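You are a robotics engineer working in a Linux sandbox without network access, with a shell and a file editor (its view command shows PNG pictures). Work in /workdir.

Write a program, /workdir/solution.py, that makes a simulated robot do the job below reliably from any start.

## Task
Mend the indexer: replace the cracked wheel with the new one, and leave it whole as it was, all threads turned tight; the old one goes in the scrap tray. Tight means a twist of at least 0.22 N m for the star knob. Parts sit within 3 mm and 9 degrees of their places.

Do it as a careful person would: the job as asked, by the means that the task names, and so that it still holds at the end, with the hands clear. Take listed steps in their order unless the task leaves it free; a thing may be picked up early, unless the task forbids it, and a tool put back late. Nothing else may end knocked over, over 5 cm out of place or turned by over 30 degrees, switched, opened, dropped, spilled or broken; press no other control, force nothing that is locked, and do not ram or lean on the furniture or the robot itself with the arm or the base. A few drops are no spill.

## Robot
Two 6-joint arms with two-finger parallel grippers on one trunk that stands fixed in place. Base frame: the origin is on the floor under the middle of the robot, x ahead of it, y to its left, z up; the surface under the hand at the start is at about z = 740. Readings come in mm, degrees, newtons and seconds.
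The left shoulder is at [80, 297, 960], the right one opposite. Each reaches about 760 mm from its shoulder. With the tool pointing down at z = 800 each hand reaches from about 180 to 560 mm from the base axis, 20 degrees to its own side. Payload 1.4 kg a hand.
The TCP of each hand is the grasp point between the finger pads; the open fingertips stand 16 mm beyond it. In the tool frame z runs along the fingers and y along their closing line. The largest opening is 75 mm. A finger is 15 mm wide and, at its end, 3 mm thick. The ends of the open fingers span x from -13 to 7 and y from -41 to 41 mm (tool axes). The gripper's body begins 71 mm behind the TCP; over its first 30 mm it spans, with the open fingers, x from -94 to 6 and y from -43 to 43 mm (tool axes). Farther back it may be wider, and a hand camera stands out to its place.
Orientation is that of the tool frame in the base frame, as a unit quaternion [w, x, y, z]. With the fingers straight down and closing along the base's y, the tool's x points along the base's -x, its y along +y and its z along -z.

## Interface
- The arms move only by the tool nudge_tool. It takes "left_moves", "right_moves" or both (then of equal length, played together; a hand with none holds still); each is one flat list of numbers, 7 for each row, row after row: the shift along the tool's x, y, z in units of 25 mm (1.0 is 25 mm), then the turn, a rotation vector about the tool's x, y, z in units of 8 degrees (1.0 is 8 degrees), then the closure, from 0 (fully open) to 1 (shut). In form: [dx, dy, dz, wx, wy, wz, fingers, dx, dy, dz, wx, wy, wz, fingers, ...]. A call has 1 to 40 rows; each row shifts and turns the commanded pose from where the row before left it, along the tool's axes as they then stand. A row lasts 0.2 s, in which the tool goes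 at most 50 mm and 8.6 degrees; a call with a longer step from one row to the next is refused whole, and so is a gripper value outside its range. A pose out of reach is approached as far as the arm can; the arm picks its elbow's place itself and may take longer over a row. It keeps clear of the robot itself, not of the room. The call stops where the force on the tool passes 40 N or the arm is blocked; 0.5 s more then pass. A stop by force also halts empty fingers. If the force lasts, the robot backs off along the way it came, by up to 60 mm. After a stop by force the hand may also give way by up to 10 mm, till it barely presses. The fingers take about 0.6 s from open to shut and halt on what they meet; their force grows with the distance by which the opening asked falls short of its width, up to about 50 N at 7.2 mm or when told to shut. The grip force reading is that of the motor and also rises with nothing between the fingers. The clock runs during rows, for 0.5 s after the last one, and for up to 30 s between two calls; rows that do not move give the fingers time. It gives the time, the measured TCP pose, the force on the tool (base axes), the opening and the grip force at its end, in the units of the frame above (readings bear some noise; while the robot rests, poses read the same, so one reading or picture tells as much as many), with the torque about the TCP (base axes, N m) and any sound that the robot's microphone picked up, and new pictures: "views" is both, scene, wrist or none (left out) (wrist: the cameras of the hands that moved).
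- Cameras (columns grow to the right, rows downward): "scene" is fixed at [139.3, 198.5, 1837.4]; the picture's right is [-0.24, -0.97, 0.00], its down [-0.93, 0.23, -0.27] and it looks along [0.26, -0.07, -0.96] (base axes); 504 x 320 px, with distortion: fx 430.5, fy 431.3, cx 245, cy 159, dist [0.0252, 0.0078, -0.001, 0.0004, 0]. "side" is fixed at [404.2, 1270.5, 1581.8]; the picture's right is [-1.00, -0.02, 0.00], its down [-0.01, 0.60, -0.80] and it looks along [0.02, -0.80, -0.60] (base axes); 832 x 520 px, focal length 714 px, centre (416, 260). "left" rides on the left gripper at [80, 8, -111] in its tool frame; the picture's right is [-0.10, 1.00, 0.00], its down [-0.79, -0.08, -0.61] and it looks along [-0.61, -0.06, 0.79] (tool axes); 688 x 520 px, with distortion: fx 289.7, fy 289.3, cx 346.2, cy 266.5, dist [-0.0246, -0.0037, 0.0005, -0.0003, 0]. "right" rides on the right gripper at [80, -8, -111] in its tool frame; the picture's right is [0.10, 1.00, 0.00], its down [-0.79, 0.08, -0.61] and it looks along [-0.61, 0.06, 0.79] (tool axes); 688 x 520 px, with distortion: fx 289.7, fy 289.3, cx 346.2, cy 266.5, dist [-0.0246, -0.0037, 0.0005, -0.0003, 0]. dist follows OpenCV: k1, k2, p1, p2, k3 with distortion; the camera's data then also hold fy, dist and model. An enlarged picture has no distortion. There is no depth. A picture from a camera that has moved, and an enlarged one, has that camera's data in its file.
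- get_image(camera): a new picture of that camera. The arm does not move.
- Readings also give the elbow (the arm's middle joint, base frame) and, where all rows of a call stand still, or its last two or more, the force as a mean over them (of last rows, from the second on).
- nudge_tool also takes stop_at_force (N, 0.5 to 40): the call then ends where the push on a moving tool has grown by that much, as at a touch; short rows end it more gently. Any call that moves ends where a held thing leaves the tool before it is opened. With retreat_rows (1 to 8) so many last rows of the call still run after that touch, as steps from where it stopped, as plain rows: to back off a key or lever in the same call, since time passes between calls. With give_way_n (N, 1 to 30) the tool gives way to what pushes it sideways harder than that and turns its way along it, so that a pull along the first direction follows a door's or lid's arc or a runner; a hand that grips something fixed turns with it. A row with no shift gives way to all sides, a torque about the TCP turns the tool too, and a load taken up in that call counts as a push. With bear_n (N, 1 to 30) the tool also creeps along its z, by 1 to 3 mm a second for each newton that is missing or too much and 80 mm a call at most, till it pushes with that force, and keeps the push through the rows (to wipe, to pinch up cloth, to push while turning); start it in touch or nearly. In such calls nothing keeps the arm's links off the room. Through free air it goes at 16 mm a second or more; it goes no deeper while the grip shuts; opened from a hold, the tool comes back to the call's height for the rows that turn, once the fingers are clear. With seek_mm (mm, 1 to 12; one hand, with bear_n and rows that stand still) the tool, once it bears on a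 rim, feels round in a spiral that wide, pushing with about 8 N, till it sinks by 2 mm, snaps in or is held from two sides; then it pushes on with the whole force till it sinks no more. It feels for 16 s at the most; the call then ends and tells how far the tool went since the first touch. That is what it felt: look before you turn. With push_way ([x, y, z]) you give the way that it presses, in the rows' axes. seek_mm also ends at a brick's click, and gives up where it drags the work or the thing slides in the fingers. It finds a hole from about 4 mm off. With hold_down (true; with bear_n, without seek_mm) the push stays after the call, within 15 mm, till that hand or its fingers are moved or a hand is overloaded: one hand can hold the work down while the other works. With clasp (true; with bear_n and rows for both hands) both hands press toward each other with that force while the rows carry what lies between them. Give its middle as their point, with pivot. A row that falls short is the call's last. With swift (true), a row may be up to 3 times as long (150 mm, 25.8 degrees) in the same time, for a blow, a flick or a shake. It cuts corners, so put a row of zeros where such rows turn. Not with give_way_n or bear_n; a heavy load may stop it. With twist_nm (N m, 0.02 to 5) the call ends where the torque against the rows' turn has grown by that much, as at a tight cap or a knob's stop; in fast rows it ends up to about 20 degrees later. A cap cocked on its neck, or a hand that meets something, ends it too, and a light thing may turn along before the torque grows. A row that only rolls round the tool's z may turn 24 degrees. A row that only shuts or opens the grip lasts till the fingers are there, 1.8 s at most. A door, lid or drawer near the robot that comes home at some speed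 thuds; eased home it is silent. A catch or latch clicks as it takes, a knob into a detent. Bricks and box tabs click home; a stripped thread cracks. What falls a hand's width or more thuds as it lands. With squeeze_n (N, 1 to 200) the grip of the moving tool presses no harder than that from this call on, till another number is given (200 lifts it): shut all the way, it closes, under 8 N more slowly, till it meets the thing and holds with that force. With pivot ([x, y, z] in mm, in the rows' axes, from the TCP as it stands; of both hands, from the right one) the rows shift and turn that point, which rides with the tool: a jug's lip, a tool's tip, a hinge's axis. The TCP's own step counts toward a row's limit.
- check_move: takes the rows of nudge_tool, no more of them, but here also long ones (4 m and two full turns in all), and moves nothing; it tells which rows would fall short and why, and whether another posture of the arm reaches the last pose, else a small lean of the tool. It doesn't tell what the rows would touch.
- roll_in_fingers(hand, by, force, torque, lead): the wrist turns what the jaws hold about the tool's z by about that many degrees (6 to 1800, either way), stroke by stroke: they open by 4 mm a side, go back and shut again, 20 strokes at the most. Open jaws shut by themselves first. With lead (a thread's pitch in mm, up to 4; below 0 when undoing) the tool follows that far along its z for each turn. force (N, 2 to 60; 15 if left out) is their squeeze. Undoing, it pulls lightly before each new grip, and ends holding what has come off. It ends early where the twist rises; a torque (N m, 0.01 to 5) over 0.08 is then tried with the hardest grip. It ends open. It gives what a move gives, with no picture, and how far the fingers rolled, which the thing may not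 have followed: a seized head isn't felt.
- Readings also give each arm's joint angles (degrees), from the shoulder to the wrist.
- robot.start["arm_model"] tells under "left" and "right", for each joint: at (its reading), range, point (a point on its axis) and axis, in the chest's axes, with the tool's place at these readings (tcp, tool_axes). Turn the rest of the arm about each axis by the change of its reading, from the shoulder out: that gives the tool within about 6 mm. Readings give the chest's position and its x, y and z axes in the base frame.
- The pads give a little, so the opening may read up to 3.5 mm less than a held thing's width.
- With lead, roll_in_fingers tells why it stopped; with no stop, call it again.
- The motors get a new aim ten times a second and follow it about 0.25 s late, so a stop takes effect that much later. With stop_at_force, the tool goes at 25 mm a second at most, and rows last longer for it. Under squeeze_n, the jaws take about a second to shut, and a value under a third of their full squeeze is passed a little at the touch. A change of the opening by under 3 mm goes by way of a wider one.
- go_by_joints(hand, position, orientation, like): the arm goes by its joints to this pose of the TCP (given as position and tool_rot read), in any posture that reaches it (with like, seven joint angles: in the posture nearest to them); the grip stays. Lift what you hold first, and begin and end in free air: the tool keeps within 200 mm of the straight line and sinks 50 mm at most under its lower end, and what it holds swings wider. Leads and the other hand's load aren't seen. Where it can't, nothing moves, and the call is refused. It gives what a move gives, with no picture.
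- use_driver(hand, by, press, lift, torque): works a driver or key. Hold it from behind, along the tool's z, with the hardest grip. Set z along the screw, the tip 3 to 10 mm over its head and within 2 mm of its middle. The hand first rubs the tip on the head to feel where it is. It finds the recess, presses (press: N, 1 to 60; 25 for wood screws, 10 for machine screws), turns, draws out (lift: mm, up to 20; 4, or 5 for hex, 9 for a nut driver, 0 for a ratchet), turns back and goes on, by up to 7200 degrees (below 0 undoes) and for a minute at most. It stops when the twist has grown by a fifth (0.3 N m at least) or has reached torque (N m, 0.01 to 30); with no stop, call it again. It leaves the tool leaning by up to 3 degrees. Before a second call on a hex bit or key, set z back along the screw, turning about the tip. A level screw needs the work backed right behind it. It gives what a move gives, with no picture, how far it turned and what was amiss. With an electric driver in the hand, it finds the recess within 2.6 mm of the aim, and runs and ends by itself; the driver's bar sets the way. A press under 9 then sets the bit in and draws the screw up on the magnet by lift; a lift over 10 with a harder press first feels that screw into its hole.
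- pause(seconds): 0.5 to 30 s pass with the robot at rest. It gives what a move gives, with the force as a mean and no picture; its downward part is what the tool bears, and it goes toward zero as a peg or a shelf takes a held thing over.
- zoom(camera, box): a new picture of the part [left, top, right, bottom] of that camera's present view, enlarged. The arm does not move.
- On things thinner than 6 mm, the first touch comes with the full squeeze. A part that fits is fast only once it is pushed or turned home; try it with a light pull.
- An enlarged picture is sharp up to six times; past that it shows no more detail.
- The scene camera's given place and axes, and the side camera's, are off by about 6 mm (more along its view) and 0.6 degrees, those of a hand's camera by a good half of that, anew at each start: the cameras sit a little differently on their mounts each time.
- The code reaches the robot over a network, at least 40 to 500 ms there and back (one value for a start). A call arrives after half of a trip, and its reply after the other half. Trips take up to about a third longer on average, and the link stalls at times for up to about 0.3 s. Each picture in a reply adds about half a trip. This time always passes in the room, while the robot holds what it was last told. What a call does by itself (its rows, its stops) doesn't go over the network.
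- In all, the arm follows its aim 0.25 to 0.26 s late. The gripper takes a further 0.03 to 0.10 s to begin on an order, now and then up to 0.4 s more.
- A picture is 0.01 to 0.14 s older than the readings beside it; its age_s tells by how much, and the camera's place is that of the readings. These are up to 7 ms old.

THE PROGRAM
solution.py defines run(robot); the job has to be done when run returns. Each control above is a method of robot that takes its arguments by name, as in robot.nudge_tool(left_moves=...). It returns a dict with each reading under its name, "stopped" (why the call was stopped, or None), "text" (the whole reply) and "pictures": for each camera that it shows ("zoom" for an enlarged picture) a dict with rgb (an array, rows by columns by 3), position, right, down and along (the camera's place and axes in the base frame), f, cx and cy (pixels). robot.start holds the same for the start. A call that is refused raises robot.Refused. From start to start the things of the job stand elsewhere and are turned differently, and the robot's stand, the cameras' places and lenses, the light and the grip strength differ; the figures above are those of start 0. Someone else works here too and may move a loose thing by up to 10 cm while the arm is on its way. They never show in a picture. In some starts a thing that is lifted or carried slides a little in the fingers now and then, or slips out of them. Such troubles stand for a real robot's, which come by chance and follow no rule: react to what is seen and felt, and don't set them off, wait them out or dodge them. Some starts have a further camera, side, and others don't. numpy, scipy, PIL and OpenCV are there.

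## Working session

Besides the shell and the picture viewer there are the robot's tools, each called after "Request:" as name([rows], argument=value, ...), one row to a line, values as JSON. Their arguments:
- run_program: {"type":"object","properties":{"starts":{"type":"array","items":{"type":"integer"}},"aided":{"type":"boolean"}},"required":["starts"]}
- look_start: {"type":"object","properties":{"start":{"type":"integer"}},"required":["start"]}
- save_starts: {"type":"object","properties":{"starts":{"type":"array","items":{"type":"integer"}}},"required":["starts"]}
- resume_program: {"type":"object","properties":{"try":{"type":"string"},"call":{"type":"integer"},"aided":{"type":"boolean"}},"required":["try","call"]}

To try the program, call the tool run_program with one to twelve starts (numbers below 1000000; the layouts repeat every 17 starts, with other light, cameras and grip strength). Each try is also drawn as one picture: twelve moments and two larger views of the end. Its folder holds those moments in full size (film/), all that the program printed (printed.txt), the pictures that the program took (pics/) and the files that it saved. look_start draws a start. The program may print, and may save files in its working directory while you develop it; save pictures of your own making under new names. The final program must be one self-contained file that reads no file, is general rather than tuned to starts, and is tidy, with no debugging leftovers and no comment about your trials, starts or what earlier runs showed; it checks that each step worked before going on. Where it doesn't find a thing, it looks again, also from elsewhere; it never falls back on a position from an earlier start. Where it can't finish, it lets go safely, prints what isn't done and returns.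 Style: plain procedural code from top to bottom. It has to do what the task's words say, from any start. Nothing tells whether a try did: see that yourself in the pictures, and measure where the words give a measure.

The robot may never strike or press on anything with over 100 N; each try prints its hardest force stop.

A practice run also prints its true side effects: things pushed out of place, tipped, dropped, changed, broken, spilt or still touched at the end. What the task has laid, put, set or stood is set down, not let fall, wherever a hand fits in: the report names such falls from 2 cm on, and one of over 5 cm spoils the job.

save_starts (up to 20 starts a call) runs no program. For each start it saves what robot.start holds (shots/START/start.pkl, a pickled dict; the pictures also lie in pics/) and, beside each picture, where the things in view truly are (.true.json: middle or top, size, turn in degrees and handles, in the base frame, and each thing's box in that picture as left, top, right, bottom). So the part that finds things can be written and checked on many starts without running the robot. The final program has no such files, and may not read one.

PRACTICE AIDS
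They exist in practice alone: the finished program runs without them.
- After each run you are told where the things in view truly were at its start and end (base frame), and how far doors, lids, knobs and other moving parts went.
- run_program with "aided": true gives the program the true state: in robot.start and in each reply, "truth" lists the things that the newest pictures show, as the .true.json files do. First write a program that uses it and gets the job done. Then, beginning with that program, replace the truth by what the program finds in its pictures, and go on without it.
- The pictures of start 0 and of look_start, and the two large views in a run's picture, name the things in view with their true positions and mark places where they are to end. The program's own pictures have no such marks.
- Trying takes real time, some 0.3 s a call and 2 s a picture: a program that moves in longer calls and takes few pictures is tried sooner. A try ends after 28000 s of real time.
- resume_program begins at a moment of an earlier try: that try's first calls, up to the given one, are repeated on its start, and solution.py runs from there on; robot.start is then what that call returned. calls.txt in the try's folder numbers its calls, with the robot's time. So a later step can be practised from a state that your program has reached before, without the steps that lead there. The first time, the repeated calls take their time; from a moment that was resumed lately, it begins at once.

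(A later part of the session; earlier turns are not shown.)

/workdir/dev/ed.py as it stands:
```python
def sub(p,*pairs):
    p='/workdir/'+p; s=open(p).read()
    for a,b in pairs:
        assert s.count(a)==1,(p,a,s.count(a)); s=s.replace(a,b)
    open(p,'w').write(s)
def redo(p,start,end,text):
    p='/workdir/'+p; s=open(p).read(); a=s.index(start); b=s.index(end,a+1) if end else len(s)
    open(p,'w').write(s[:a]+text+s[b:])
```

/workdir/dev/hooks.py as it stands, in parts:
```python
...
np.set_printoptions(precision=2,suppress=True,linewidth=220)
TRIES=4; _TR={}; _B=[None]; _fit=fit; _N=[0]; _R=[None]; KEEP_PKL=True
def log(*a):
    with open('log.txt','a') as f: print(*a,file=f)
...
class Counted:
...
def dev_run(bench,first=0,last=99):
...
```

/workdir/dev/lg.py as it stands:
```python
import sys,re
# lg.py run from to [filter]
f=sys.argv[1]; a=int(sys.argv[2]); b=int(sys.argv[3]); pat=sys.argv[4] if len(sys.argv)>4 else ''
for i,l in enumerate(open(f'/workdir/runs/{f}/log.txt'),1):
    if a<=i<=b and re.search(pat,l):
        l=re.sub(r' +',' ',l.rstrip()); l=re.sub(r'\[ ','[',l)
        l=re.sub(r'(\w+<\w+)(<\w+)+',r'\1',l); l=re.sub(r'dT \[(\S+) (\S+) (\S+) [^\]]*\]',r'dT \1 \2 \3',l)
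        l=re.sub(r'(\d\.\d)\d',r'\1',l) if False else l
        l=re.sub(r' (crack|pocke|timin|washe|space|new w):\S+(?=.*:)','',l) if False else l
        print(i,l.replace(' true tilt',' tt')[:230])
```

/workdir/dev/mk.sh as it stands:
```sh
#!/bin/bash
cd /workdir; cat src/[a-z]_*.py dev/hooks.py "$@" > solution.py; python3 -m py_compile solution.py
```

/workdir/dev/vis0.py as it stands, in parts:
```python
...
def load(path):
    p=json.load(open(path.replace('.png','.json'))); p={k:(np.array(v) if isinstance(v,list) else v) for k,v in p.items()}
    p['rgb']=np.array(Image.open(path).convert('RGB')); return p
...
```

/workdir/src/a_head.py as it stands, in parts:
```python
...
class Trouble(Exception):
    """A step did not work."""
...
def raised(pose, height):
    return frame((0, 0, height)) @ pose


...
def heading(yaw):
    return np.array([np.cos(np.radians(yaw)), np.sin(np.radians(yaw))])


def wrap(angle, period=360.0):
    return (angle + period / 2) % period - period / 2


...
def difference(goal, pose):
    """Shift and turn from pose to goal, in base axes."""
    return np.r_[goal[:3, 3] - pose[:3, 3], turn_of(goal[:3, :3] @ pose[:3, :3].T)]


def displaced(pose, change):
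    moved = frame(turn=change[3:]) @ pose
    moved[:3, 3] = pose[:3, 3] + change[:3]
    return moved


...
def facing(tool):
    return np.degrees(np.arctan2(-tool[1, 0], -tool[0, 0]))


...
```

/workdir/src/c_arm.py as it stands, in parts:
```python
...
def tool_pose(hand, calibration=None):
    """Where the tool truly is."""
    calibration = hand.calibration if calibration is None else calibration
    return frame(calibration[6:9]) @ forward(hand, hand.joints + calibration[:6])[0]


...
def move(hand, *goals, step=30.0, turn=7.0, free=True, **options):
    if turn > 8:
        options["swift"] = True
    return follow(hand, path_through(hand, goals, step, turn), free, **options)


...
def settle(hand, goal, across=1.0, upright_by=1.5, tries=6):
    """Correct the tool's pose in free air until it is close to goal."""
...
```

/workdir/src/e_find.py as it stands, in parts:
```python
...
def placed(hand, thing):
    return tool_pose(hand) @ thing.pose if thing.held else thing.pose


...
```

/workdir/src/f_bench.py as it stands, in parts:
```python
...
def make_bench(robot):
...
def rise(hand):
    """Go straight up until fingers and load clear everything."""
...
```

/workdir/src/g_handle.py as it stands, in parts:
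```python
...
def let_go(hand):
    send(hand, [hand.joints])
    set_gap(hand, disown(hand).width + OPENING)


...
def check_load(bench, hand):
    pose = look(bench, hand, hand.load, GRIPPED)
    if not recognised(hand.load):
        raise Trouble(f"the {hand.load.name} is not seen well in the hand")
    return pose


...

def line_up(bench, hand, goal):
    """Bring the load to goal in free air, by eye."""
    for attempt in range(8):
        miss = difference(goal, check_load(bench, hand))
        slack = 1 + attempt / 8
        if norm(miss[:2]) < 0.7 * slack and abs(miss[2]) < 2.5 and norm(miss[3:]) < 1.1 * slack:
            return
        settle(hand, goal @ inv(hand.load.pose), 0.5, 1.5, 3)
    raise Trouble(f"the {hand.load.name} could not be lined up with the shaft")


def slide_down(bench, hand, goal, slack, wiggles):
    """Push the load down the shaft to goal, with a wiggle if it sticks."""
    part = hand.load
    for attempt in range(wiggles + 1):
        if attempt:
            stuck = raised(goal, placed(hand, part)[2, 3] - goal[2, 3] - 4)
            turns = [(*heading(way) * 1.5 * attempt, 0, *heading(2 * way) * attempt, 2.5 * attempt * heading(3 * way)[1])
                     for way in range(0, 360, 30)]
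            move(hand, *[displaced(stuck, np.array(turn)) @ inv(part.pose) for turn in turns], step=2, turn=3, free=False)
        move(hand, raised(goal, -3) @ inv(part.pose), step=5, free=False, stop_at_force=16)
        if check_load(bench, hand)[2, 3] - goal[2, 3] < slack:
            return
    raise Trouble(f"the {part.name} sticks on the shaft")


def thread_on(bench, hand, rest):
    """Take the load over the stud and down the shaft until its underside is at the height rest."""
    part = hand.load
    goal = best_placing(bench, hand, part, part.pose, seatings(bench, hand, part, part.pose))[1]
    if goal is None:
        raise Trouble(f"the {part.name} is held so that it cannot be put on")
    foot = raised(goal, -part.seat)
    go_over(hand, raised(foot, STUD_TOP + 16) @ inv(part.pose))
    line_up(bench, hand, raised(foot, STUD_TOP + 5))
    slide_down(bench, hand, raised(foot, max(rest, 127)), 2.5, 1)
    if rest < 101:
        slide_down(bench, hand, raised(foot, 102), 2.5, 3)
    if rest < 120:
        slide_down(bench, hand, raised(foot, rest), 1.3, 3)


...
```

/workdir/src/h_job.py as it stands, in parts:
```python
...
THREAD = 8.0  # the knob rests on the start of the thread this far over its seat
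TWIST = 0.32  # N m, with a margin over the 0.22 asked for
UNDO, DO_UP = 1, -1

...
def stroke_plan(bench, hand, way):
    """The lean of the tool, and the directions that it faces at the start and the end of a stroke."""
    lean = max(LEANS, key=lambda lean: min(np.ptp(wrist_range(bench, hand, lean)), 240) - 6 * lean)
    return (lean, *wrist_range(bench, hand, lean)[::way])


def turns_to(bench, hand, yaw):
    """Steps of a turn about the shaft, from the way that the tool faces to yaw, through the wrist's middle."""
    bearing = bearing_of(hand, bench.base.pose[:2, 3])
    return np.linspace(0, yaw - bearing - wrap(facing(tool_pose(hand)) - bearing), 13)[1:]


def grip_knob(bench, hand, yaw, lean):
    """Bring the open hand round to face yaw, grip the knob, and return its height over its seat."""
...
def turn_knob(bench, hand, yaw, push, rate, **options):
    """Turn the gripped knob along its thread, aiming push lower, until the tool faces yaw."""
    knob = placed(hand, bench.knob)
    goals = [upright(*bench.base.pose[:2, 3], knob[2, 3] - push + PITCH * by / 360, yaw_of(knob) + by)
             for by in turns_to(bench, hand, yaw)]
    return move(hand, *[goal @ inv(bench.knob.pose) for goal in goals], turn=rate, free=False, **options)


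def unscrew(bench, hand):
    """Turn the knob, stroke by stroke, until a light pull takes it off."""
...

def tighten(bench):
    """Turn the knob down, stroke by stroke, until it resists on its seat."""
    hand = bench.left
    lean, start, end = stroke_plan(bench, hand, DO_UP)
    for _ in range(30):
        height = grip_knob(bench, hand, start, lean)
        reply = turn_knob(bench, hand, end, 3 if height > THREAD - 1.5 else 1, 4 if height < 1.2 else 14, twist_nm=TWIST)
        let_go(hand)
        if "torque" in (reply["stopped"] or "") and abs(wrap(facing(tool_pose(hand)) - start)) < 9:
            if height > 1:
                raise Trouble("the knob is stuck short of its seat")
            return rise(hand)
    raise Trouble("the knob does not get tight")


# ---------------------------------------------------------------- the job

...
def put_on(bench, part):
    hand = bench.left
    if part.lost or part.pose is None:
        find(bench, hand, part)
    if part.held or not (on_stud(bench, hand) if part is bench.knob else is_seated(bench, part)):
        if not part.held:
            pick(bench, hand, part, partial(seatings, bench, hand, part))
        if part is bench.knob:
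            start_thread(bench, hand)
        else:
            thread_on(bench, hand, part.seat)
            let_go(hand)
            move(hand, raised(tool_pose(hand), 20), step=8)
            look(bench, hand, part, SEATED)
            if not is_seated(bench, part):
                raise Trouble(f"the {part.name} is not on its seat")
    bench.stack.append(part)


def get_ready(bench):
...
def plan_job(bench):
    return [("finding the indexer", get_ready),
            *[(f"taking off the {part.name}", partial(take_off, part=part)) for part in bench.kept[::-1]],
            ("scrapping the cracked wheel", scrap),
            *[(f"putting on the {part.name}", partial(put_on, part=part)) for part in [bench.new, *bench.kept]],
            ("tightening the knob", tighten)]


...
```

```bash
cd /workdir; f() { sed -E 's/ (crack|washe|pocke|timin):[0-9.]+\/[0-9]+//g; s/; the commanded pose.*//' | cut -c1-330; }; python3 dev/lg.py 018_start0 1 400 '##|pause|stopped|TROUB|<run' | f; echo; python3 dev/lg.py 018_start13 1 300 | tail -7 | f; tail -3 runs/018_start13/log.txt | head -1 | cut -c1-700
```

```text
86  ## trial 0 before [2.5 -0.1 132.4] TRUE off [2. 0.] foot 873.0 tilt 0 yaw -135.0 base [424.0, 162.0, 806.0] -104.0
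89  ## spiral [0.4 -0.3 126. ] TRUE off [0. 0.] foot 866.0 tilt 1 yaw -135.0 base [424.0, 162.0, 806.0] -104.0
94  ## trial 1 before [2.6 -1.7 132.5] TRUE off [2. -1.] foot 873.0 tilt 0 yaw -136.0 base [424.0, 162.0, 806.0] -104.0
97  ## seek [2.6 -2. 132.4] TRUE off [2. -2.] foot 872.0 tilt 1 yaw -135.0 base [424.0, 162.0, 806.0] -104.0
99  ## engaged
102  ## engaged
105  ## engaged
184 c199 t=404.6 l move<turn_knob [426.7 163.1 875.4] yaw 87 lean 0.4 F [0.4, -0.9, 1.7] Tz -0.06 gap 39.6 stopped in row 4 (left hand): the torque grew by the amount asked
195  ## TRUE off [0. 0.] foot 859.0 tilt 0 yaw 115.0 base [424.0, 162.0, 806.0] -104.0
197  pause [-0.1, 0.12, -0.09]
199  pause [-0.28, -0.06, -0.13]
201  pause [-0.03, 0.1, -0.1]
203  pause [-0.58, -0.04, -0.1]
205  pause [0.11, 0.23, -0.07]
207  pause [-0.25, 0.01, -0.09]
209  pause [0.11, -0.13, -0.11]
211  ## end [0.4 0.1 118.3] TRUE off [0. 0.] foot 859.0 tilt 0 yaw 129.0 base [424.0, 162.0, 806.0] -104.0

83 c89 t=189.0 l move [358. 27.1 908. ] yaw -45 lean 0.5 F [0.8, 0.4, 2.5] Tz 0.04 gap 38.6
84 c90 t=191.1 l move [360.1 26.8 890.6] yaw -44 lean 0.7 F [0.4, -0.9, 3.6] Tz -0.07 gap 38.6
85  fit20 look<peek dT -1.04 0.01 0.86 star :0.89/163 index:0.87/161 [359.72 26.12 872.77 179.89 0.25] in [-0.71 -0.18 18.73] ERR [0.7 -0.3 -0.7] -0.3 tt 0
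86  ## trial 0 before [2.7 -0.2 132.8] TRUE off [2. 0.] foot 873.0 tilt 0 yaw 179.0 base [358.0, 26.0, 806.0] -141.0
87 c93 t=210.2 l [357. 26.4 891.2] yaw -43 lean 2.8 F [4.8, -4.6, 11.6] Tz -0.01 gap 38.6 the left tool went since the first touch: [-1.1, 0.1, 0.0]
88  fit21 look<peek dT 0.62 0.17 0.2 star :0.85/154 index:0.24/43 [356.61 25.98 872.98 -179.5 2.19] in [-0.5 -0.2 18.41] ERR [-0.8 -0.2 7.5] -0.7 tt 0
89 TROUBLE the indexer is not seen where it should be
c93 t=210.2 l  [357.   26.4 891.2] yaw -43 lean 2.8 F [4.8, -4.6, 11.6] Tz -0.01 gap 38.6  the left tool went since the first touch: [-1.1, 0.1, 0.0]
```

```bash
cd /workdir && f() { sed -E 's/ (crack|washe|pocke|timin):[0-9.]+\/[0-9]+//g; s/; the commanded pose.*//' | cut -c1-200; }; python3 dev/lg.py 018_start7 1 400 '##|pause|stopped|TROUB' | f; echo;  python3 dev/lg.py 018_start42 1 400 '##|pause|stopped|TROUB|turn_knob' | f; echo;  python3 dev/lg.py 018_start34 1 400 '##|pause|stopped|TROUB' | f
```

```text
92  ## trial 0 before [0.3 -1. 131.3] TRUE off [0. -1.] foot 871.0 tilt 0 yaw -105.0 base [382.0, 173.0, 806.0] -67.0
95  ## seek [0.5 -0.1 124.5] TRUE off [0. 0.] foot 865.0 tilt 0 yaw -103.0 base [382.0, 173.0, 806.0] -67.0
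97  ## engaged
98 c103 t=218.0 l move<turn_knob [381.4 175.3 883.1] yaw -19 lean 2.9 F [-0.3, -0.2, 1.4] Tz 0.06 gap 39.5 stopped in row 3 (left hand): the torque grew by the amount asked
103  ## trial 1 before [-0.4 3.3 132.8] TRUE off [-1. 4.] foot 873.0 tilt 1 yaw -107.0 base [382.0, 173.0, 806.0] -67.0
106  ## spiral [0.3 0. 125.1] TRUE off [0. 0.] foot 865.0 tilt 0 yaw -106.0 base [382.0, 173.0, 806.0] -67.0
111  ## trial 2 before [-4.5 4.3 132.9] TRUE off [-5. 5.] foot 873.0 tilt 0 yaw -105.0 base [382.0, 173.0, 806.0] -67.0
114  ## seek [-4. 4. 132.4] TRUE off [-5. 4.] foot 872.0 tilt 3 yaw -104.0 base [382.0, 173.0, 806.0] -67.0
116  ## engaged
119  ## engaged
122  ## engaged
200 c217 t=478.7 l move<turn_knob [382. 174.1 875.5] yaw -78 lean 1.2 F [-0.4, 1.2, 0.4] Tz 0.08 gap 38.8 stopped in row 13 (left hand): the torque grew by the amount asked
207 c225 t=490.8 l move<turn_knob [384.4 175.6 876.1] yaw 89 lean 0.7 F [2.1, -0.9, 2.1] Tz -0.09 gap 39.5 stopped in row 3 (left hand): the torque grew by the amount asked
220  ## TRUE off [0. 0.] foot 857.0 tilt 0 yaw 118.0 base [383.0, 176.0, 806.0] -68.0
222  pause [-0.4, 0.08, -0.13]
224  pause [-0.39, 0.04, -0.14]
226  pause [-0.32, -0.04, -0.12]
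228  pause [-0.38, -0.16, -0.17]
230  pause [-0.28, -0.18, -0.14]
232  pause [-0.23, -0.23, -0.15]
234  pause [-0.25, -0.24, -0.12]
236  ## end [0.4 0.1 117.1] TRUE off [0. 0.] foot 857.0 tilt 0 yaw 131.0 base [383.0, 176.0, 806.0] -68.0

24 c22 t=67.4 l move<turn_knob [480.3 106. 877.6] yaw -78 lean 1.6 F [0.0, -0.2, 0.6] Tz 0.16 gap 39.5 stopped in row 10 (left hand): the torque grew by the amount asked
30 c29 t=79.6 l move<turn_knob [480.6 107.2 872.1] yaw 87 lean 0.7 F [5.0, -1.6, 1.7] Tz 0.11 gap 38.9 stopped in row 4 (left hand): the torque grew by the amount asked
43  ## 0.6 TRUE off [0. 0.] foot 857.0 tilt 0 yaw 71.0 base [481.0, 110.0, 806.0] -124.0
44 c43 t=103.0 l move<turn_knob [480.8 106.5 876.5] yaw 43 lean 0.5 F [7.0, -2.1, 4.8] Tz -0.13 gap 39.5 stopped in row 6 (left hand): the torque grew by the amount asked
45  pause1 [-0.17, -0.23, -0.08]
53  ## 0.9 TRUE off [0. 0.] foot 857.0 tilt 0 yaw 72.0 base [481.0, 110.0, 806.0] -124.0
54 c53 t=120.2 l move<turn_knob [482.6 107.1 876.1] yaw 28 lean 0.7 F [-9.2, 4.2, 1.1] Tz 0.8 gap 38.5
55  pause1 [0.0, 0.09, 0.79]
62  ## 1.3 TRUE off [0. 0.] foot 857.0 tilt 0 yaw 71.0 base [481.0, 110.0, 806.0] -124.0
63 c61 t=136.3 l move<turn_knob [482.1 106. 875.8] yaw 27 lean 0.7 F [-9.9, 3.3, 0.5] Tz 0.84 gap 38.7
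64  pause1 [-0.21, -0.16, 0.8]
72  ## 2.0 TRUE off [0. 0.] foot 857.0 tilt 0 yaw 70.0 base [482.0, 110.0, 806.0] -124.0
73 c70 t=152.1 l move<turn_knob [483. 106.1 876.3] yaw 28 lean 0.9 F [-6.0, 2.2, 0.5] Tz 0.83 gap 38.4
74  pause1 [0.05, 0.12, 0.81]
83  ## TRUE off [0. 0.] foot 857.0 tilt 0 yaw 70.0 base [483.0, 110.0, 806.0] -125.0
84 c80 t=168.2 l move<turn_knob [482.8 108.9 881.4] yaw -2 lean 1.3 F [10.3, -4.2, 0.3] Tz -0.19 gap 38.2
85  pause [-0.05, 0.31, -0.2]
86 c82 t=171.3 l move<turn_knob [482.7 109.9 881.4] yaw -0 lean 1.3 F [8.5, -2.4, 0.3] Tz -0.35 gap 38.2
87  pause [0.09, -0.02, -0.16]
88 c84 t=174.6 l move<turn_knob [482.6 110. 881.3] yaw 2 lean 1.5 F [7.5, -2.5, 1.0] Tz -0.28 gap 38.2
89  pause [-0.02, -0.18, -0.17]
90 c86 t=177.8 l move<turn_knob [482.7 110. 881.3] yaw 4 lean 1.5 F [10.2, -3.9, 1.2] Tz -0.32 gap 38.2
91  pause [-0.07, -0.17, -0.16]
92 c88 t=181.2 l move<turn_knob [482.5 110.2 881.2] yaw 5 lean 1.5 F [5.7, -0.8, -1.1] Tz -0.31 gap 38.2
93  pause [-0.27, -0.38, -0.2]
94 c90 t=184.4 l move<turn_knob [482.8 110.2 881.4] yaw 7 lean 1.3 F [9.7, -3.0, 1.0] Tz -0.34 gap 38.2
95  pause [-0.11, -0.23, -0.16]
96 c92 t=187.7 l move<turn_knob [482.3 110.3 881.2] yaw 9 lean 1.3 F [2.2, -1.6, -5.0] Tz -0.35 gap 38.2
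97  pause [-0.18, -0.15, -0.23]
99  ## end [0.5 -0. 117.2] TRUE off [0. 0.] foot 857.0 tilt 0 yaw 83.0 base [483.0, 110.0, 806.0] -125.0

23 c20 t=51.0 l move<turn_knob [425.7 160.2 877.2] yaw -16 lean 0.8 F [0.9, -0.1, 0.9] Tz -0.06 gap 38.6 stopped in row 33 (left hand): the torque grew by the amount asked
31 c29 t=61.8 l move<turn_knob [426.1 160.9 878.5] yaw 88 lean 0.3 F [0.6, 0.1, 1.5] Tz -0.17 gap 39.2 stopped in row 3 (left hand): the torque grew by the amount asked
45  ## TRUE off [0. 0.] foot 857.0 tilt 0 yaw 147.0 base [424.0, 162.0, 806.0] -104.0
47  pause [-0.25, 0.01, -0.11]
49  pause [-0.32, -0.17, -0.13]
51  pause [-0.31, -0.2, -0.14]
53  pause [-0.18, 0.01, -0.1]
55  pause [-0.35, -0.27, -0.11]
57  pause [-0.29, -0.13, -0.16]
59  pause [-0.33, -0.17, -0.15]
61  ## end [0.5 0.2 117.3] TRUE off [0. 0.] foot 857.0 tilt 0 yaw 160.0 base [424.0, 162.0, 806.0] -104.0
```

```bash
cd /workdir && grep -ih "sound\|crack\b\|click\|thud\|heard" runs/01[678]_*/log.txt | grep -v fit | sed -E 's/.*gap [0-9.]+//' | sort | uniq -c | head; python3 - <<'E'
import sys; sys.path.insert(0,'dev')
from ed import *
redo('src/g_handle.py','def line_up','def thread_on','''def line_up(bench, hand, goal):
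    """Bring the load to goal in free air, by eye."""
    for slack in (0.9, 1.2, 1.5, 2.0, 3.0):
        miss = difference(goal, check_load(bench, hand))
        if norm(miss[:2]) < slack and abs(miss[2]) < 3 and norm(miss[3:]) < 0.3 + slack:
            return
        settle(hand, goal @ inv(hand.load.pose), 0.8, 2.0, 2)
    raise Trouble(f"the {hand.load.name} could not be lined up with the shaft")


def feel_round(hand, middle, radius, turn):
    """Spiral the load out and in again about a pose, rocking it a little."""
    changes = [np.sin(np.radians(way / 6)) * np.array([*heading(way) * radius, 0, *heading(1.7 * way) * turn / 3,
                                                       heading(0.6 * way)[1] * turn]) for way in range(0, 1081, 30)]
    move(hand, *[displaced(middle, change) @ inv(hand.load.pose) for change in changes], step=1.8, turn=2, free=False)


def slide_down(bench, hand, goal, slack):
    """Push the load down the shaft to goal, feeling for the way if it sticks."""
    part = hand.load
    for attempt in range(4):
        if attempt:
            stuck = raised(goal, placed(hand, part)[2, 3] - goal[2, 3] - 3.3)
            feel_round(hand, stuck, 3 + attempt / 2, 1 + 2.5 * attempt * (part.shape.period == 90))
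        move(hand, raised(goal, -3) @ inv(part.pose), step=5, free=False, stop_at_force=16)
        if check_load(bench, hand)[2, 3] - goal[2, 3] < slack:
            return
    raise Trouble(f"the {part.name} sticks on the shaft")


''')
sub('src/g_handle.py',('max(rest, 127)), 2.5, 1)','max(rest, 127)), 2.5)'),('102), 2.5, 3)','102), 2.5)'),('rest), 1.3, 3)','rest), 1.3)'))
sub('src/h_job.py',('TWIST = 0.32  # N m, with a margin over the 0.22 asked for\n',
 'TWIST = 0.4  # N m as the motors read it; their friction is the margin over the 0.22 asked for\nPROOF = 8.0  # turned this far past a seated knob, the wrist presses harder than TWIST\n'),
('np.linspace(0, yaw - bearing - wrap(facing(tool_pose(hand)) - bearing), 13)[1:]','np.linspace(0, wrap(yaw - bearing) - wrap(facing(tool_pose(hand)) - bearing), 13)[1:]'))
redo('src/h_job.py','def tighten','# ---------------------------------------------------------------- the job','''def turn_down(bench, hand, end, height):
    """Give the gripped knob one stroke, and tell whether it came to a stop where it withstands the twist."""
    for _ in range(3):
        reply = turn_knob(bench, hand, end, 3 if height > THREAD - 1.5 else 1, 4 if height < 1 else 14, twist_nm=TWIST)
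        if not reply["stopped"] or turns_to(bench, hand, end)[-1] > -PROOF:
            break
        turn_knob(bench, hand, facing(tool_pose(hand)) - PROOF, 1, 2)
        if take_reading(hand, hand.robot.pause(seconds=0.6))[hand.name + "_ft_torque"][2] > TWIST:
            return True
    return False


def tighten(bench, hand):
    """Turn the knob down, stroke by stroke, and tell whether it got tight on its seat."""
    lean, start, end = stroke_plan(bench, hand, DO_UP)
    for stroke in range(30):
        height = grip_knob(bench, hand, start, lean)
        tight = turn_down(bench, hand, end, height)
        let_go(hand)
        if tight or stroke > 5 and height > THREAD - 1.2:
            return height < 1.6
    return False


''')
sub('src/h_job.py',('''    bench.stack.append(part)

''','''    bench.stack = [*[other for other in bench.stack if other is not part], part]


def fasten(bench):
    put_on(bench, bench.knob)
    if not tighten(bench, bench.left):
        unscrew(bench, bench.left)
        raise Trouble("the knob does not run down to its seat")
    rise(bench.left)

'''),
('''for part in [bench.new, *bench.kept]],
            ("tightening the knob", tighten)]''','''for part in [bench.new, *bench.kept[:-1]]],
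            ("screwing the star knob tight", fasten)]'''))
E
cat > dev/full.py <<'E'
def run(robot):
    bench=make_bench(Counted(robot)); dev_run(bench)
E
cat >> dev/hooks.py <<'E'
_pause=take_reading
def take_reading(hand,reply):
    if _sys._getframe(1).f_code.co_name=='turn_down': log('   pause T',reply[hand.name+'_ft_torque'])
    return _pause(hand,reply)
E
sed -i 's/^TRIES=4; /TRIES=5; /' dev/hooks.py; dev/mk.sh dev/full.py; df -h /workdir | tail -1; du -sh runs
```

```text
/dev/vda        252G  3.0G   79G   4% /
1.5G	runs
```

Request:
run_program(starts=[35,36,37,38,39,41,42,44,45,47], aided=true)

```text
start 35: the program ran to its end; ended at 1044 s after 651 calls; force stops 0; side effects: none; picture: runs/019_start35/film.png
truly, at the start (base frame, mm): indexer base middle [349.0, 62.0, 806.0], turned -91.0 degrees; new wheel middle [366.0, 245.0, 749.0], turned 38.0 degrees; pocket wheel middle [349.0, 62.0, 830.0], turned -91.0 degrees; timing cam middle [349.0, 62.0, 845.0], turned -91.0 degrees; clamp washer middle [349.0, 62.0, 854.0], turned -91.0 degrees; star knob middle [349.0, 62.0, 867.0], turned -91.0 degrees; cracked wheel middle [349.0, 62.0, 799.0], turned -91.0 degrees; scrap tray top [399.0, -202.0, 744.0], turned -87.0 degrees; scrap tray middle [399.0, -202.0, 754.0], turned -87.0 degrees; spares tray middle [368.0, 413.0, 745.0], turned -82.0 degrees
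truly, at the end (base frame, mm): indexer base middle [349.0, 62.0, 806.0], turned -91.0 degrees; new wheel middle [349.0, 61.0, 799.0], turned -92.0 degrees; pocket wheel middle [349.0, 62.0, 830.0], turned -94.0 degrees; timing cam middle [349.0, 62.0, 844.0], turned -97.0 degrees; clamp washer middle [348.0, 62.0, 853.0], turned -113.0 degrees; star knob middle [349.0, 62.0, 867.0], turned 111.0 degrees; cracked wheel middle [399.0, -208.0, 753.0], turned 149.0 degrees; scrap tray top [399.0, -202.0, 744.0], turned -87.0 degrees; scrap tray middle [399.0, -202.0, 754.0], turned -87.0 degrees; indexer leaflet middle [716.0, 163.0, 873.0], turned -95.0 degrees; spares tray middle [368.0, 413.0, 745.0], turned -82.0 degrees
Trouble: the left hand does not reach into the scrap tray
done 1043.7

start 36: the program ran to its end; ended at 795 s after 578 calls; force stops 0; side effects: none; picture: runs/019_start36/film.png
truly, at the start (base frame, mm): indexer base middle [361.0, 176.0, 806.0], turned -61.0 degrees; new wheel middle [400.0, 571.0, 753.0], turned 19.0 degrees; wheel spacer middle [361.0, 176.0, 815.0], turned -61.0 degrees; pocket wheel middle [361.0, 176.0, 830.0], turned -61.0 degrees; timing cam middle [361.0, 176.0, 845.0], turned -61.0 degrees; clamp washer middle [361.0, 176.0, 854.0], turned -61.0 degrees; star knob middle [361.0, 176.0, 867.0], turned -61.0 degrees; cracked wheel middle [361.0, 176.0, 799.0], turned -61.0 degrees; scrap tray top [387.0, -55.0, 744.0], turned -95.0 degrees; scrap tray middle [387.0, -55.0, 754.0], turned -95.0 degrees; spares tray middle [400.0, 550.0, 745.0], turned -121.0 degrees
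truly, at the end (base frame, mm): indexer base middle [361.0, 176.0, 806.0], turned -61.0 degrees; new wheel middle [361.0, 176.0, 799.0], turned -62.0 degrees; wheel spacer middle [361.0, 177.0, 815.0], turned -48.0 degrees; pocket wheel middle [361.0, 176.0, 830.0], turned -64.0 degrees; timing cam middle [361.0, 176.0, 844.0], turned -67.0 degrees; clamp washer middle [361.0, 176.0, 853.0], turned -10.0 degrees; star knob middle [361.0, 176.0, 867.0], turned 151.0 degrees; cracked wheel middle [392.0, -58.0, 753.0], turned -46.0 degrees; scrap tray top [387.0, -55.0, 744.0], turned -95.0 degrees; scrap tray middle [387.0, -55.0, 754.0], turned -95.0 degrees; indexer leaflet middle [707.0, 193.0, 873.0], turned -107.0 degrees; spares tray middle [400.0, 550.0, 745.0], turned -121.0 degrees
done 795.1

start 37: the program ran to its end; ended at 627 s after 399 calls; force stops 0; side effects: none; picture: runs/019_start37/film.png
truly, at the start (base frame, mm): indexer base middle [459.0, 99.0, 806.0], turned -127.0 degrees; new wheel middle [515.0, 463.0, 753.0], turned -54.0 degrees; pocket wheel middle [459.0, 99.0, 830.0], turned -127.0 degrees; timing cam middle [459.0, 99.0, 845.0], turned -127.0 degrees; clamp washer middle [459.0, 99.0, 854.0], turned -127.0 degrees; star knob middle [459.0, 99.0, 867.0], turned -127.0 degrees; cracked wheel middle [459.0, 99.0, 799.0], turned -127.0 degrees; scrap tray top [467.0, -146.0, 744.0], turned -86.0 degrees; scrap tray middle [467.0, -146.0, 754.0], turned -86.0 degrees
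truly, at the end (base frame, mm): indexer base middle [459.0, 99.0, 806.0], turned -127.0 degrees; new wheel middle [515.0, 463.0, 753.0], turned -54.0 degrees; wheel spacer middle [429.0, 261.0, 746.0], turned -164.0 degrees; pocket wheel middle [378.0, 437.0, 749.0], turned -133.0 degrees; timing cam middle [402.0, 330.0, 745.0], turned -179.0 degrees; clamp washer middle [475.0, 284.0, 744.0], turned -149.0 degrees; star knob middle [373.0, 243.0, 750.0], turned -59.0 degrees; cracked wheel middle [622.0, 234.0, 749.0], turned -7.0 degrees; scrap tray top [467.0, -146.0, 744.0], turned -86.0 degrees; spares tray middle [539.0, 470.0, 745.0], turned -81.0 degrees; indexer leaflet middle [810.0, 230.0, 873.0], turned -79.0 degrees; scrap tray middle [467.0, -146.0, 754.0], turned -86.0 degrees
Trouble: the left hand does not reach into the scrap tray
Trouble: the right hand cannot get at the cracked wheel
Trouble: the right hand cannot get at the cracked wheel
Trouble: the right hand cannot get at the cracked wheel
Trouble: the fingers missed the cracked wheel
FAILED scrapping the cracked wheel

start 38: the program ran to its end; ended at 803 s after 554 calls; force stops 0; side effects: none; picture: runs/019_start38/film.png
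truly, at the start (base frame, mm): indexer base middle [416.0, 225.0, 806.0], turned -105.0 degrees; new wheel middle [386.0, 460.0, 753.0], turned 32.0 degrees; pocket wheel middle [416.0, 225.0, 830.0], turned -105.0 degrees; timing cam middle [416.0, 225.0, 845.0], turned -105.0 degrees; clamp washer middle [416.0, 225.0, 854.0], turned -105.0 degrees; star knob middle [416.0, 225.0, 867.0], turned -105.0 degrees; cracked wheel middle [416.0, 225.0, 799.0], turned -105.0 degrees; scrap tray top [358.0, -46.0, 744.0], turned -97.0 degrees; scrap tray middle [358.0, -46.0, 754.0], turned -97.0 degrees; spares tray middle [380.0, 487.0, 745.0], turned -61.0 degrees
truly, at the end (base frame, mm): indexer base middle [416.0, 225.0, 806.0], turned -105.0 degrees; new wheel middle [416.0, 225.0, 799.0], turned 165.0 degrees; pocket wheel middle [416.0, 225.0, 830.0], turned -108.0 degrees; timing cam middle [416.0, 225.0, 844.0], turned -110.0 degrees; clamp washer middle [416.0, 225.0, 853.0], turned -144.0 degrees; star knob middle [416.0, 225.0, 867.0], turned 107.0 degrees; cracked wheel middle [363.0, -49.0, 753.0], turned -136.0 degrees; scrap tray top [358.0, -46.0, 744.0], turned -97.0 degrees; spares tray middle [380.0, 487.0, 745.0], turned -61.0 degrees; scrap tray middle [358.0, -46.0, 754.0], turned -97.0 degrees; indexer leaflet middle [740.0, 228.0, 873.0], turned -102.0 degrees
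done 803.2

start 39: the program ran to its end; ended at 799 s after 557 calls; force stops 0; side effects: none; picture: runs/019_start39/film.png
truly, at the start (base frame, mm): indexer base middle [336.0, 207.0, 806.0], turned -62.0 degrees; new wheel middle [418.0, 411.0, 753.0], turned -136.0 degrees; wheel spacer middle [336.0, 207.0, 815.0], turned -62.0 degrees; pocket wheel middle [336.0, 207.0, 830.0], turned -62.0 degrees; timing cam middle [336.0, 207.0, 845.0], turned -62.0 degrees; clamp washer middle [336.0, 207.0, 854.0], turned -62.0 degrees; star knob middle [336.0, 207.0, 867.0], turned -62.0 degrees; cracked wheel middle [336.0, 207.0, 799.0], turned -62.0 degrees; scrap tray top [396.0, -123.0, 744.0], turned -57.0 degrees; scrap tray middle [396.0, -123.0, 754.0], turned -57.0 degrees; spares tray middle [407.0, 429.0, 745.0], turned -92.0 degrees
truly, at the end (base frame, mm): indexer base middle [336.0, 207.0, 806.0], turned -62.0 degrees; new wheel middle [336.0, 207.0, 799.0], turned 27.0 degrees; wheel spacer middle [335.0, 207.0, 815.0], turned -19.0 degrees; pocket wheel middle [336.0, 207.0, 830.0], turned -66.0 degrees; timing cam middle [336.0, 207.0, 844.0], turned -68.0 degrees; clamp washer middle [335.0, 207.0, 853.0], turned -70.0 degrees; star knob middle [336.0, 207.0, 867.0], turned 133.0 degrees; cracked wheel middle [388.0, -112.0, 753.0], turned 104.0 degrees; scrap tray top [396.0, -123.0, 744.0], turned -57.0 degrees; spares tray middle [407.0, 429.0, 745.0], turned -92.0 degrees; scrap tray middle [396.0, -123.0, 754.0], turned -57.0 degrees; indexer leaflet middle [759.0, 265.0, 873.0], turned -99.0 degrees
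done 798.6

start 41: the program ran to its end; ended at 928 s after 619 calls; force stops 0; side effects: none; picture: runs/019_start41/film.png
truly, at the start (base frame, mm): indexer base middle [382.0, 173.0, 806.0], turned -67.0 degrees; new wheel middle [513.0, 410.0, 753.0], turned -85.0 degrees; pocket wheel middle [382.0, 173.0, 830.0], turned -67.0 degrees; timing cam middle [382.0, 173.0, 845.0], turned -67.0 degrees; clamp washer middle [382.0, 173.0, 854.0], turned -67.0 degrees; star knob middle [382.0, 173.0, 867.0], turned -67.0 degrees; cracked wheel middle [382.0, 173.0, 799.0], turned -67.0 degrees; scrap tray top [453.0, -140.0, 744.0], turned -83.0 degrees; scrap tray middle [453.0, -140.0, 754.0], turned -83.0 degrees; spares tray middle [505.0, 409.0, 745.0], turned -85.0 degrees
truly, at the end (base frame, mm): indexer base middle [382.0, 173.0, 806.0], turned -67.0 degrees; new wheel middle [382.0, 174.0, 799.0], turned -158.0 degrees; pocket wheel middle [382.0, 173.0, 830.0], turned -70.0 degrees; timing cam middle [382.0, 173.0, 844.0], turned -73.0 degrees; clamp washer middle [382.0, 174.0, 853.0], turned -99.0 degrees; star knob middle [382.0, 173.0, 867.0], turned 150.0 degrees; cracked wheel middle [444.0, -128.0, 753.0], turned -92.0 degrees; scrap tray top [453.0, -140.0, 744.0], turned -83.0 degrees; spares tray middle [505.0, 409.0, 745.0], turned -85.0 degrees; scrap tray middle [453.0, -140.0, 754.0], turned -83.0 degrees; indexer leaflet middle [794.0, 181.0, 873.0], turned -89.0 degrees
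Trouble: the left hand does not reach into the scrap tray
done 928.2

start 42: the program ran to its end; ended at 1408 s after 726 calls; force stops 0; side effects: none; picture: runs/019_start42/film.png
truly, at the start (base frame, mm): indexer base middle [481.0, 110.0, 806.0], turned -124.0 degrees; new wheel middle [571.0, 470.0, 753.0], turned -77.0 degrees; pocket wheel middle [481.0, 110.0, 830.0], turned -124.0 degrees; timing cam middle [481.0, 110.0, 845.0], turned -124.0 degrees; clamp washer middle [481.0, 110.0, 854.0], turned -124.0 degrees; star knob middle [481.0, 110.0, 867.0], turned -124.0 degrees; cracked wheel middle [481.0, 110.0, 799.0], turned -124.0 degrees; scrap tray top [550.0, -134.0, 744.0], turned -73.0 degrees; scrap tray middle [550.0, -134.0, 754.0], turned -73.0 degrees
truly, at the end (base frame, mm): indexer base middle [481.0, 111.0, 806.0], turned -124.0 degrees; new wheel middle [481.0, 111.0, 799.0], turned -124.0 degrees; pocket wheel middle [481.0, 111.0, 830.0], turned -127.0 degrees; timing cam middle [481.0, 111.0, 844.0], turned -129.0 degrees; clamp washer middle [480.0, 111.0, 853.0], turned 156.0 degrees; star knob middle [481.0, 111.0, 867.0], turned 166.0 degrees; cracked wheel middle [550.0, -136.0, 753.0], turned 165.0 degrees; scrap tray top [550.0, -134.0, 744.0], turned -73.0 degrees; scrap tray middle [550.0, -134.0, 754.0], turned -73.0 degrees; indexer leaflet middle [853.0, 78.0, 873.0], turned -69.0 degrees; spares tray middle [572.0, 478.0, 745.0], turned -55.0 degrees
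Trouble: the right hand cannot reach [ 496. -156.  924.]
Trouble: the cracked wheel is not where it was
Trouble: the right hand cannot reach [ 498. -157.  925.]
done 1408.3

start 44: the program ran to its end; ended at 250 s after 139 calls; force stops 0; side effects: none; picture: runs/019_start44/film.png
truly, at the start (base frame, mm): indexer base middle [458.0, 163.0, 806.0], turned -143.0 degrees; new wheel middle [524.0, 526.0, 753.0], turned -162.0 degrees; pocket wheel middle [458.0, 163.0, 830.0], turned -143.0 degrees; timing cam middle [458.0, 163.0, 845.0], turned -143.0 degrees; clamp washer middle [458.0, 163.0, 854.0], turned -143.0 degrees; star knob middle [458.0, 163.0, 867.0], turned -143.0 degrees; cracked wheel middle [458.0, 163.0, 799.0], turned -143.0 degrees; scrap tray top [499.0, -98.0, 744.0], turned -120.0 degrees; scrap tray middle [499.0, -98.0, 754.0], turned -120.0 degrees; spares tray middle [547.0, 512.0, 745.0], turned -73.0 degrees
truly, at the end (base frame, mm): indexer base middle [458.0, 163.0, 806.0], turned -143.0 degrees; new wheel middle [524.0, 526.0, 753.0], turned -162.0 degrees; pocket wheel middle [458.0, 162.0, 830.0], turned -143.0 degrees; timing cam middle [458.0, 162.0, 845.0], turned -144.0 degrees; clamp washer middle [426.0, 205.0, 758.0], turned 57.0 degrees; star knob middle [399.0, 316.0, 750.0], turned 151.0 degrees; cracked wheel middle [458.0, 163.0, 799.0], turned -143.0 degrees; scrap tray top [499.0, -98.0, 744.0], turned -120.0 degrees; spares tray middle [547.0, 512.0, 745.0], turned -73.0 degrees; scrap tray middle [499.0, -98.0, 754.0], turned -120.0 degrees
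Trouble: the washer slipped out of the left hand
Trouble: the left hand cannot get at the washer
Trouble: the left hand cannot get at the washer
Trouble: the left hand cannot get at the washer
Trouble: the left hand cannot get at the washer
FAILED taking off the washer

start 45: the program ran to its end; ended at 994 s after 683 calls; force stops 0; side effects: none; picture: runs/019_start45/film.png
truly, at the start (base frame, mm): indexer base middle [426.0, 139.0, 806.0], turned -90.0 degrees; new wheel middle [557.0, 444.0, 753.0], turned -108.0 degrees; pocket wheel middle [426.0, 139.0, 830.0], turned -90.0 degrees; timing cam middle [426.0, 139.0, 845.0], turned -90.0 degrees; clamp washer middle [426.0, 139.0, 854.0], turned -90.0 degrees; star knob middle [426.0, 139.0, 867.0], turned -90.0 degrees; cracked wheel middle [426.0, 139.0, 799.0], turned -90.0 degrees; scrap tray top [506.0, -186.0, 744.0], turned -91.0 degrees; scrap tray middle [506.0, -186.0, 754.0], turned -91.0 degrees; spares tray middle [536.0, 477.0, 745.0], turned -113.0 degrees
truly, at the end (base frame, mm): indexer base middle [426.0, 139.0, 806.0], turned -90.0 degrees; new wheel middle [426.0, 139.0, 799.0], turned -1.0 degrees; pocket wheel middle [426.0, 139.0, 830.0], turned 177.0 degrees; timing cam middle [426.0, 139.0, 844.0], turned -96.0 degrees; clamp washer middle [425.0, 139.0, 853.0], turned -24.0 degrees; star knob middle [426.0, 139.0, 867.0], turned 126.0 degrees; cracked wheel middle [515.0, -189.0, 753.0], turned -46.0 degrees; scrap tray top [506.0, -186.0, 744.0], turned -91.0 degrees; scrap tray middle [506.0, -186.0, 754.0], turned -91.0 degrees; indexer leaflet middle [808.0, 226.0, 873.0], turned -84.0 degrees; spares tray middle [536.0, 477.0, 745.0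], turned -113.0 degrees
Trouble: the spacer is not on its seat
Trouble: the pocket wheel slipped out of the left hand
done 994.0

start 47: the program ran to its end; ended at 906 s after 595 calls; force stops 0; side effects: none; picture: runs/019_start47/film.png
truly, at the start (base frame, mm): indexer base middle [358.0, 26.0, 806.0], turned -141.0 degrees; new wheel middle [351.0, 265.0, 753.0], turned 15.0 degrees; wheel spacer middle [358.0, 26.0, 815.0], turned -141.0 degrees; pocket wheel middle [358.0, 26.0, 830.0], turned -141.0 degrees; timing cam middle [358.0, 26.0, 845.0], turned -141.0 degrees; clamp washer middle [358.0, 26.0, 854.0], turned -141.0 degrees; star knob middle [358.0, 26.0, 867.0], turned -141.0 degrees; cracked wheel middle [358.0, 26.0, 799.0], turned -141.0 degrees; scrap tray top [406.0, -250.0, 744.0], turned -79.0 degrees; scrap tray middle [406.0, -250.0, 754.0], turned -79.0 degrees; spares tray middle [384.0, 263.0, 745.0], turned -78.0 degrees; indexer leaflet middle [664.0, -6.0, 873.0], turned -88.0 degrees
truly, at the end (base frame, mm): indexer base middle [358.0, 26.0, 806.0], turned -141.0 degrees; new wheel middle [358.0, 26.0, 799.0], turned 38.0 degrees; pocket wheel middle [358.0, 26.0, 830.0], turned -144.0 degrees; timing cam middle [358.0, 26.0, 844.0], turned -146.0 degrees; clamp washer middle [358.0, 26.0, 853.0], turned -160.0 degrees; star knob middle [358.0, 26.0, 867.0], turned 56.0 degrees; cracked wheel middle [403.0, -256.0, 753.0], turned 74.0 degrees; scrap tray top [406.0, -250.0, 744.0], turned -79.0 degrees; spares tray middle [384.0, 263.0, 745.0], turned -78.0 degrees; scrap tray middle [406.0, -250.0, 754.0], turned -79.0 degrees; indexer leaflet middle [665.0, -7.0, 873.0], turned -88.0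 degrees
done 905.7
```

```bash
cd /workdir; ls; ls runs | tail -30; wc -l src/*.py dev/*.py; tail -5 /tmp/mon.txt; head -3 /tmp/mon.txt
```

```text
__pycache__
dev
pics
runs
shots
solution.py
src
start0
012_start29
012_start30
012_start31
012_start32
012_start33
013_start0
013_start13
014_start0
015_start0
016_start0
017_start0
017_start13
017_start34
017_start42
017_start7
018_start0
018_start13
018_start34
018_start42
018_start7
019_start35
019_start36
019_start37
019_start38
019_start39
019_start41
019_start42
019_start44
019_start45
019_start47
    86 src/a_head.py
    91 src/b_shapes.py
   220 src/c_arm.py
   238 src/d_fit.py
    92 src/e_find.py
   259 src/f_bench.py
   270 src/g_handle.py
   262 src/h_job.py
    31 dev/ba1.py
    23 dev/ba2.py
    18 dev/common.py
    33 dev/dims.py
    12 dev/e1.py
    30 dev/e2.py
    16 dev/e3.py
    29 dev/e4.py
    31 dev/e5.py
    25 dev/e6.py
    51 dev/e7.py
    14 dev/e8.py
    22 dev/e9.py
     8 dev/ed.py
    61 dev/edge0.py
    33 dev/fing1.py
     2 dev/full.py
    97 dev/hooks.py
    48 dev/knob1.py
    10 dev/lg.py
    60 dev/lib0.py
     7 dev/mont.py
    26 dev/off.py
    10 dev/plot.py
    32 dev/vis0.py
  2247 total
23:19:29 384 1 1.08
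23:20:29 376 1 0.73
23:21:29 362 1 0.34
23:22:29 278 1 0.12
23:23:29 278 1 0.04
22:33:27 274 1 0.02
22:34:27 274 1 0.01
22:35:27 749 13 0.44
```

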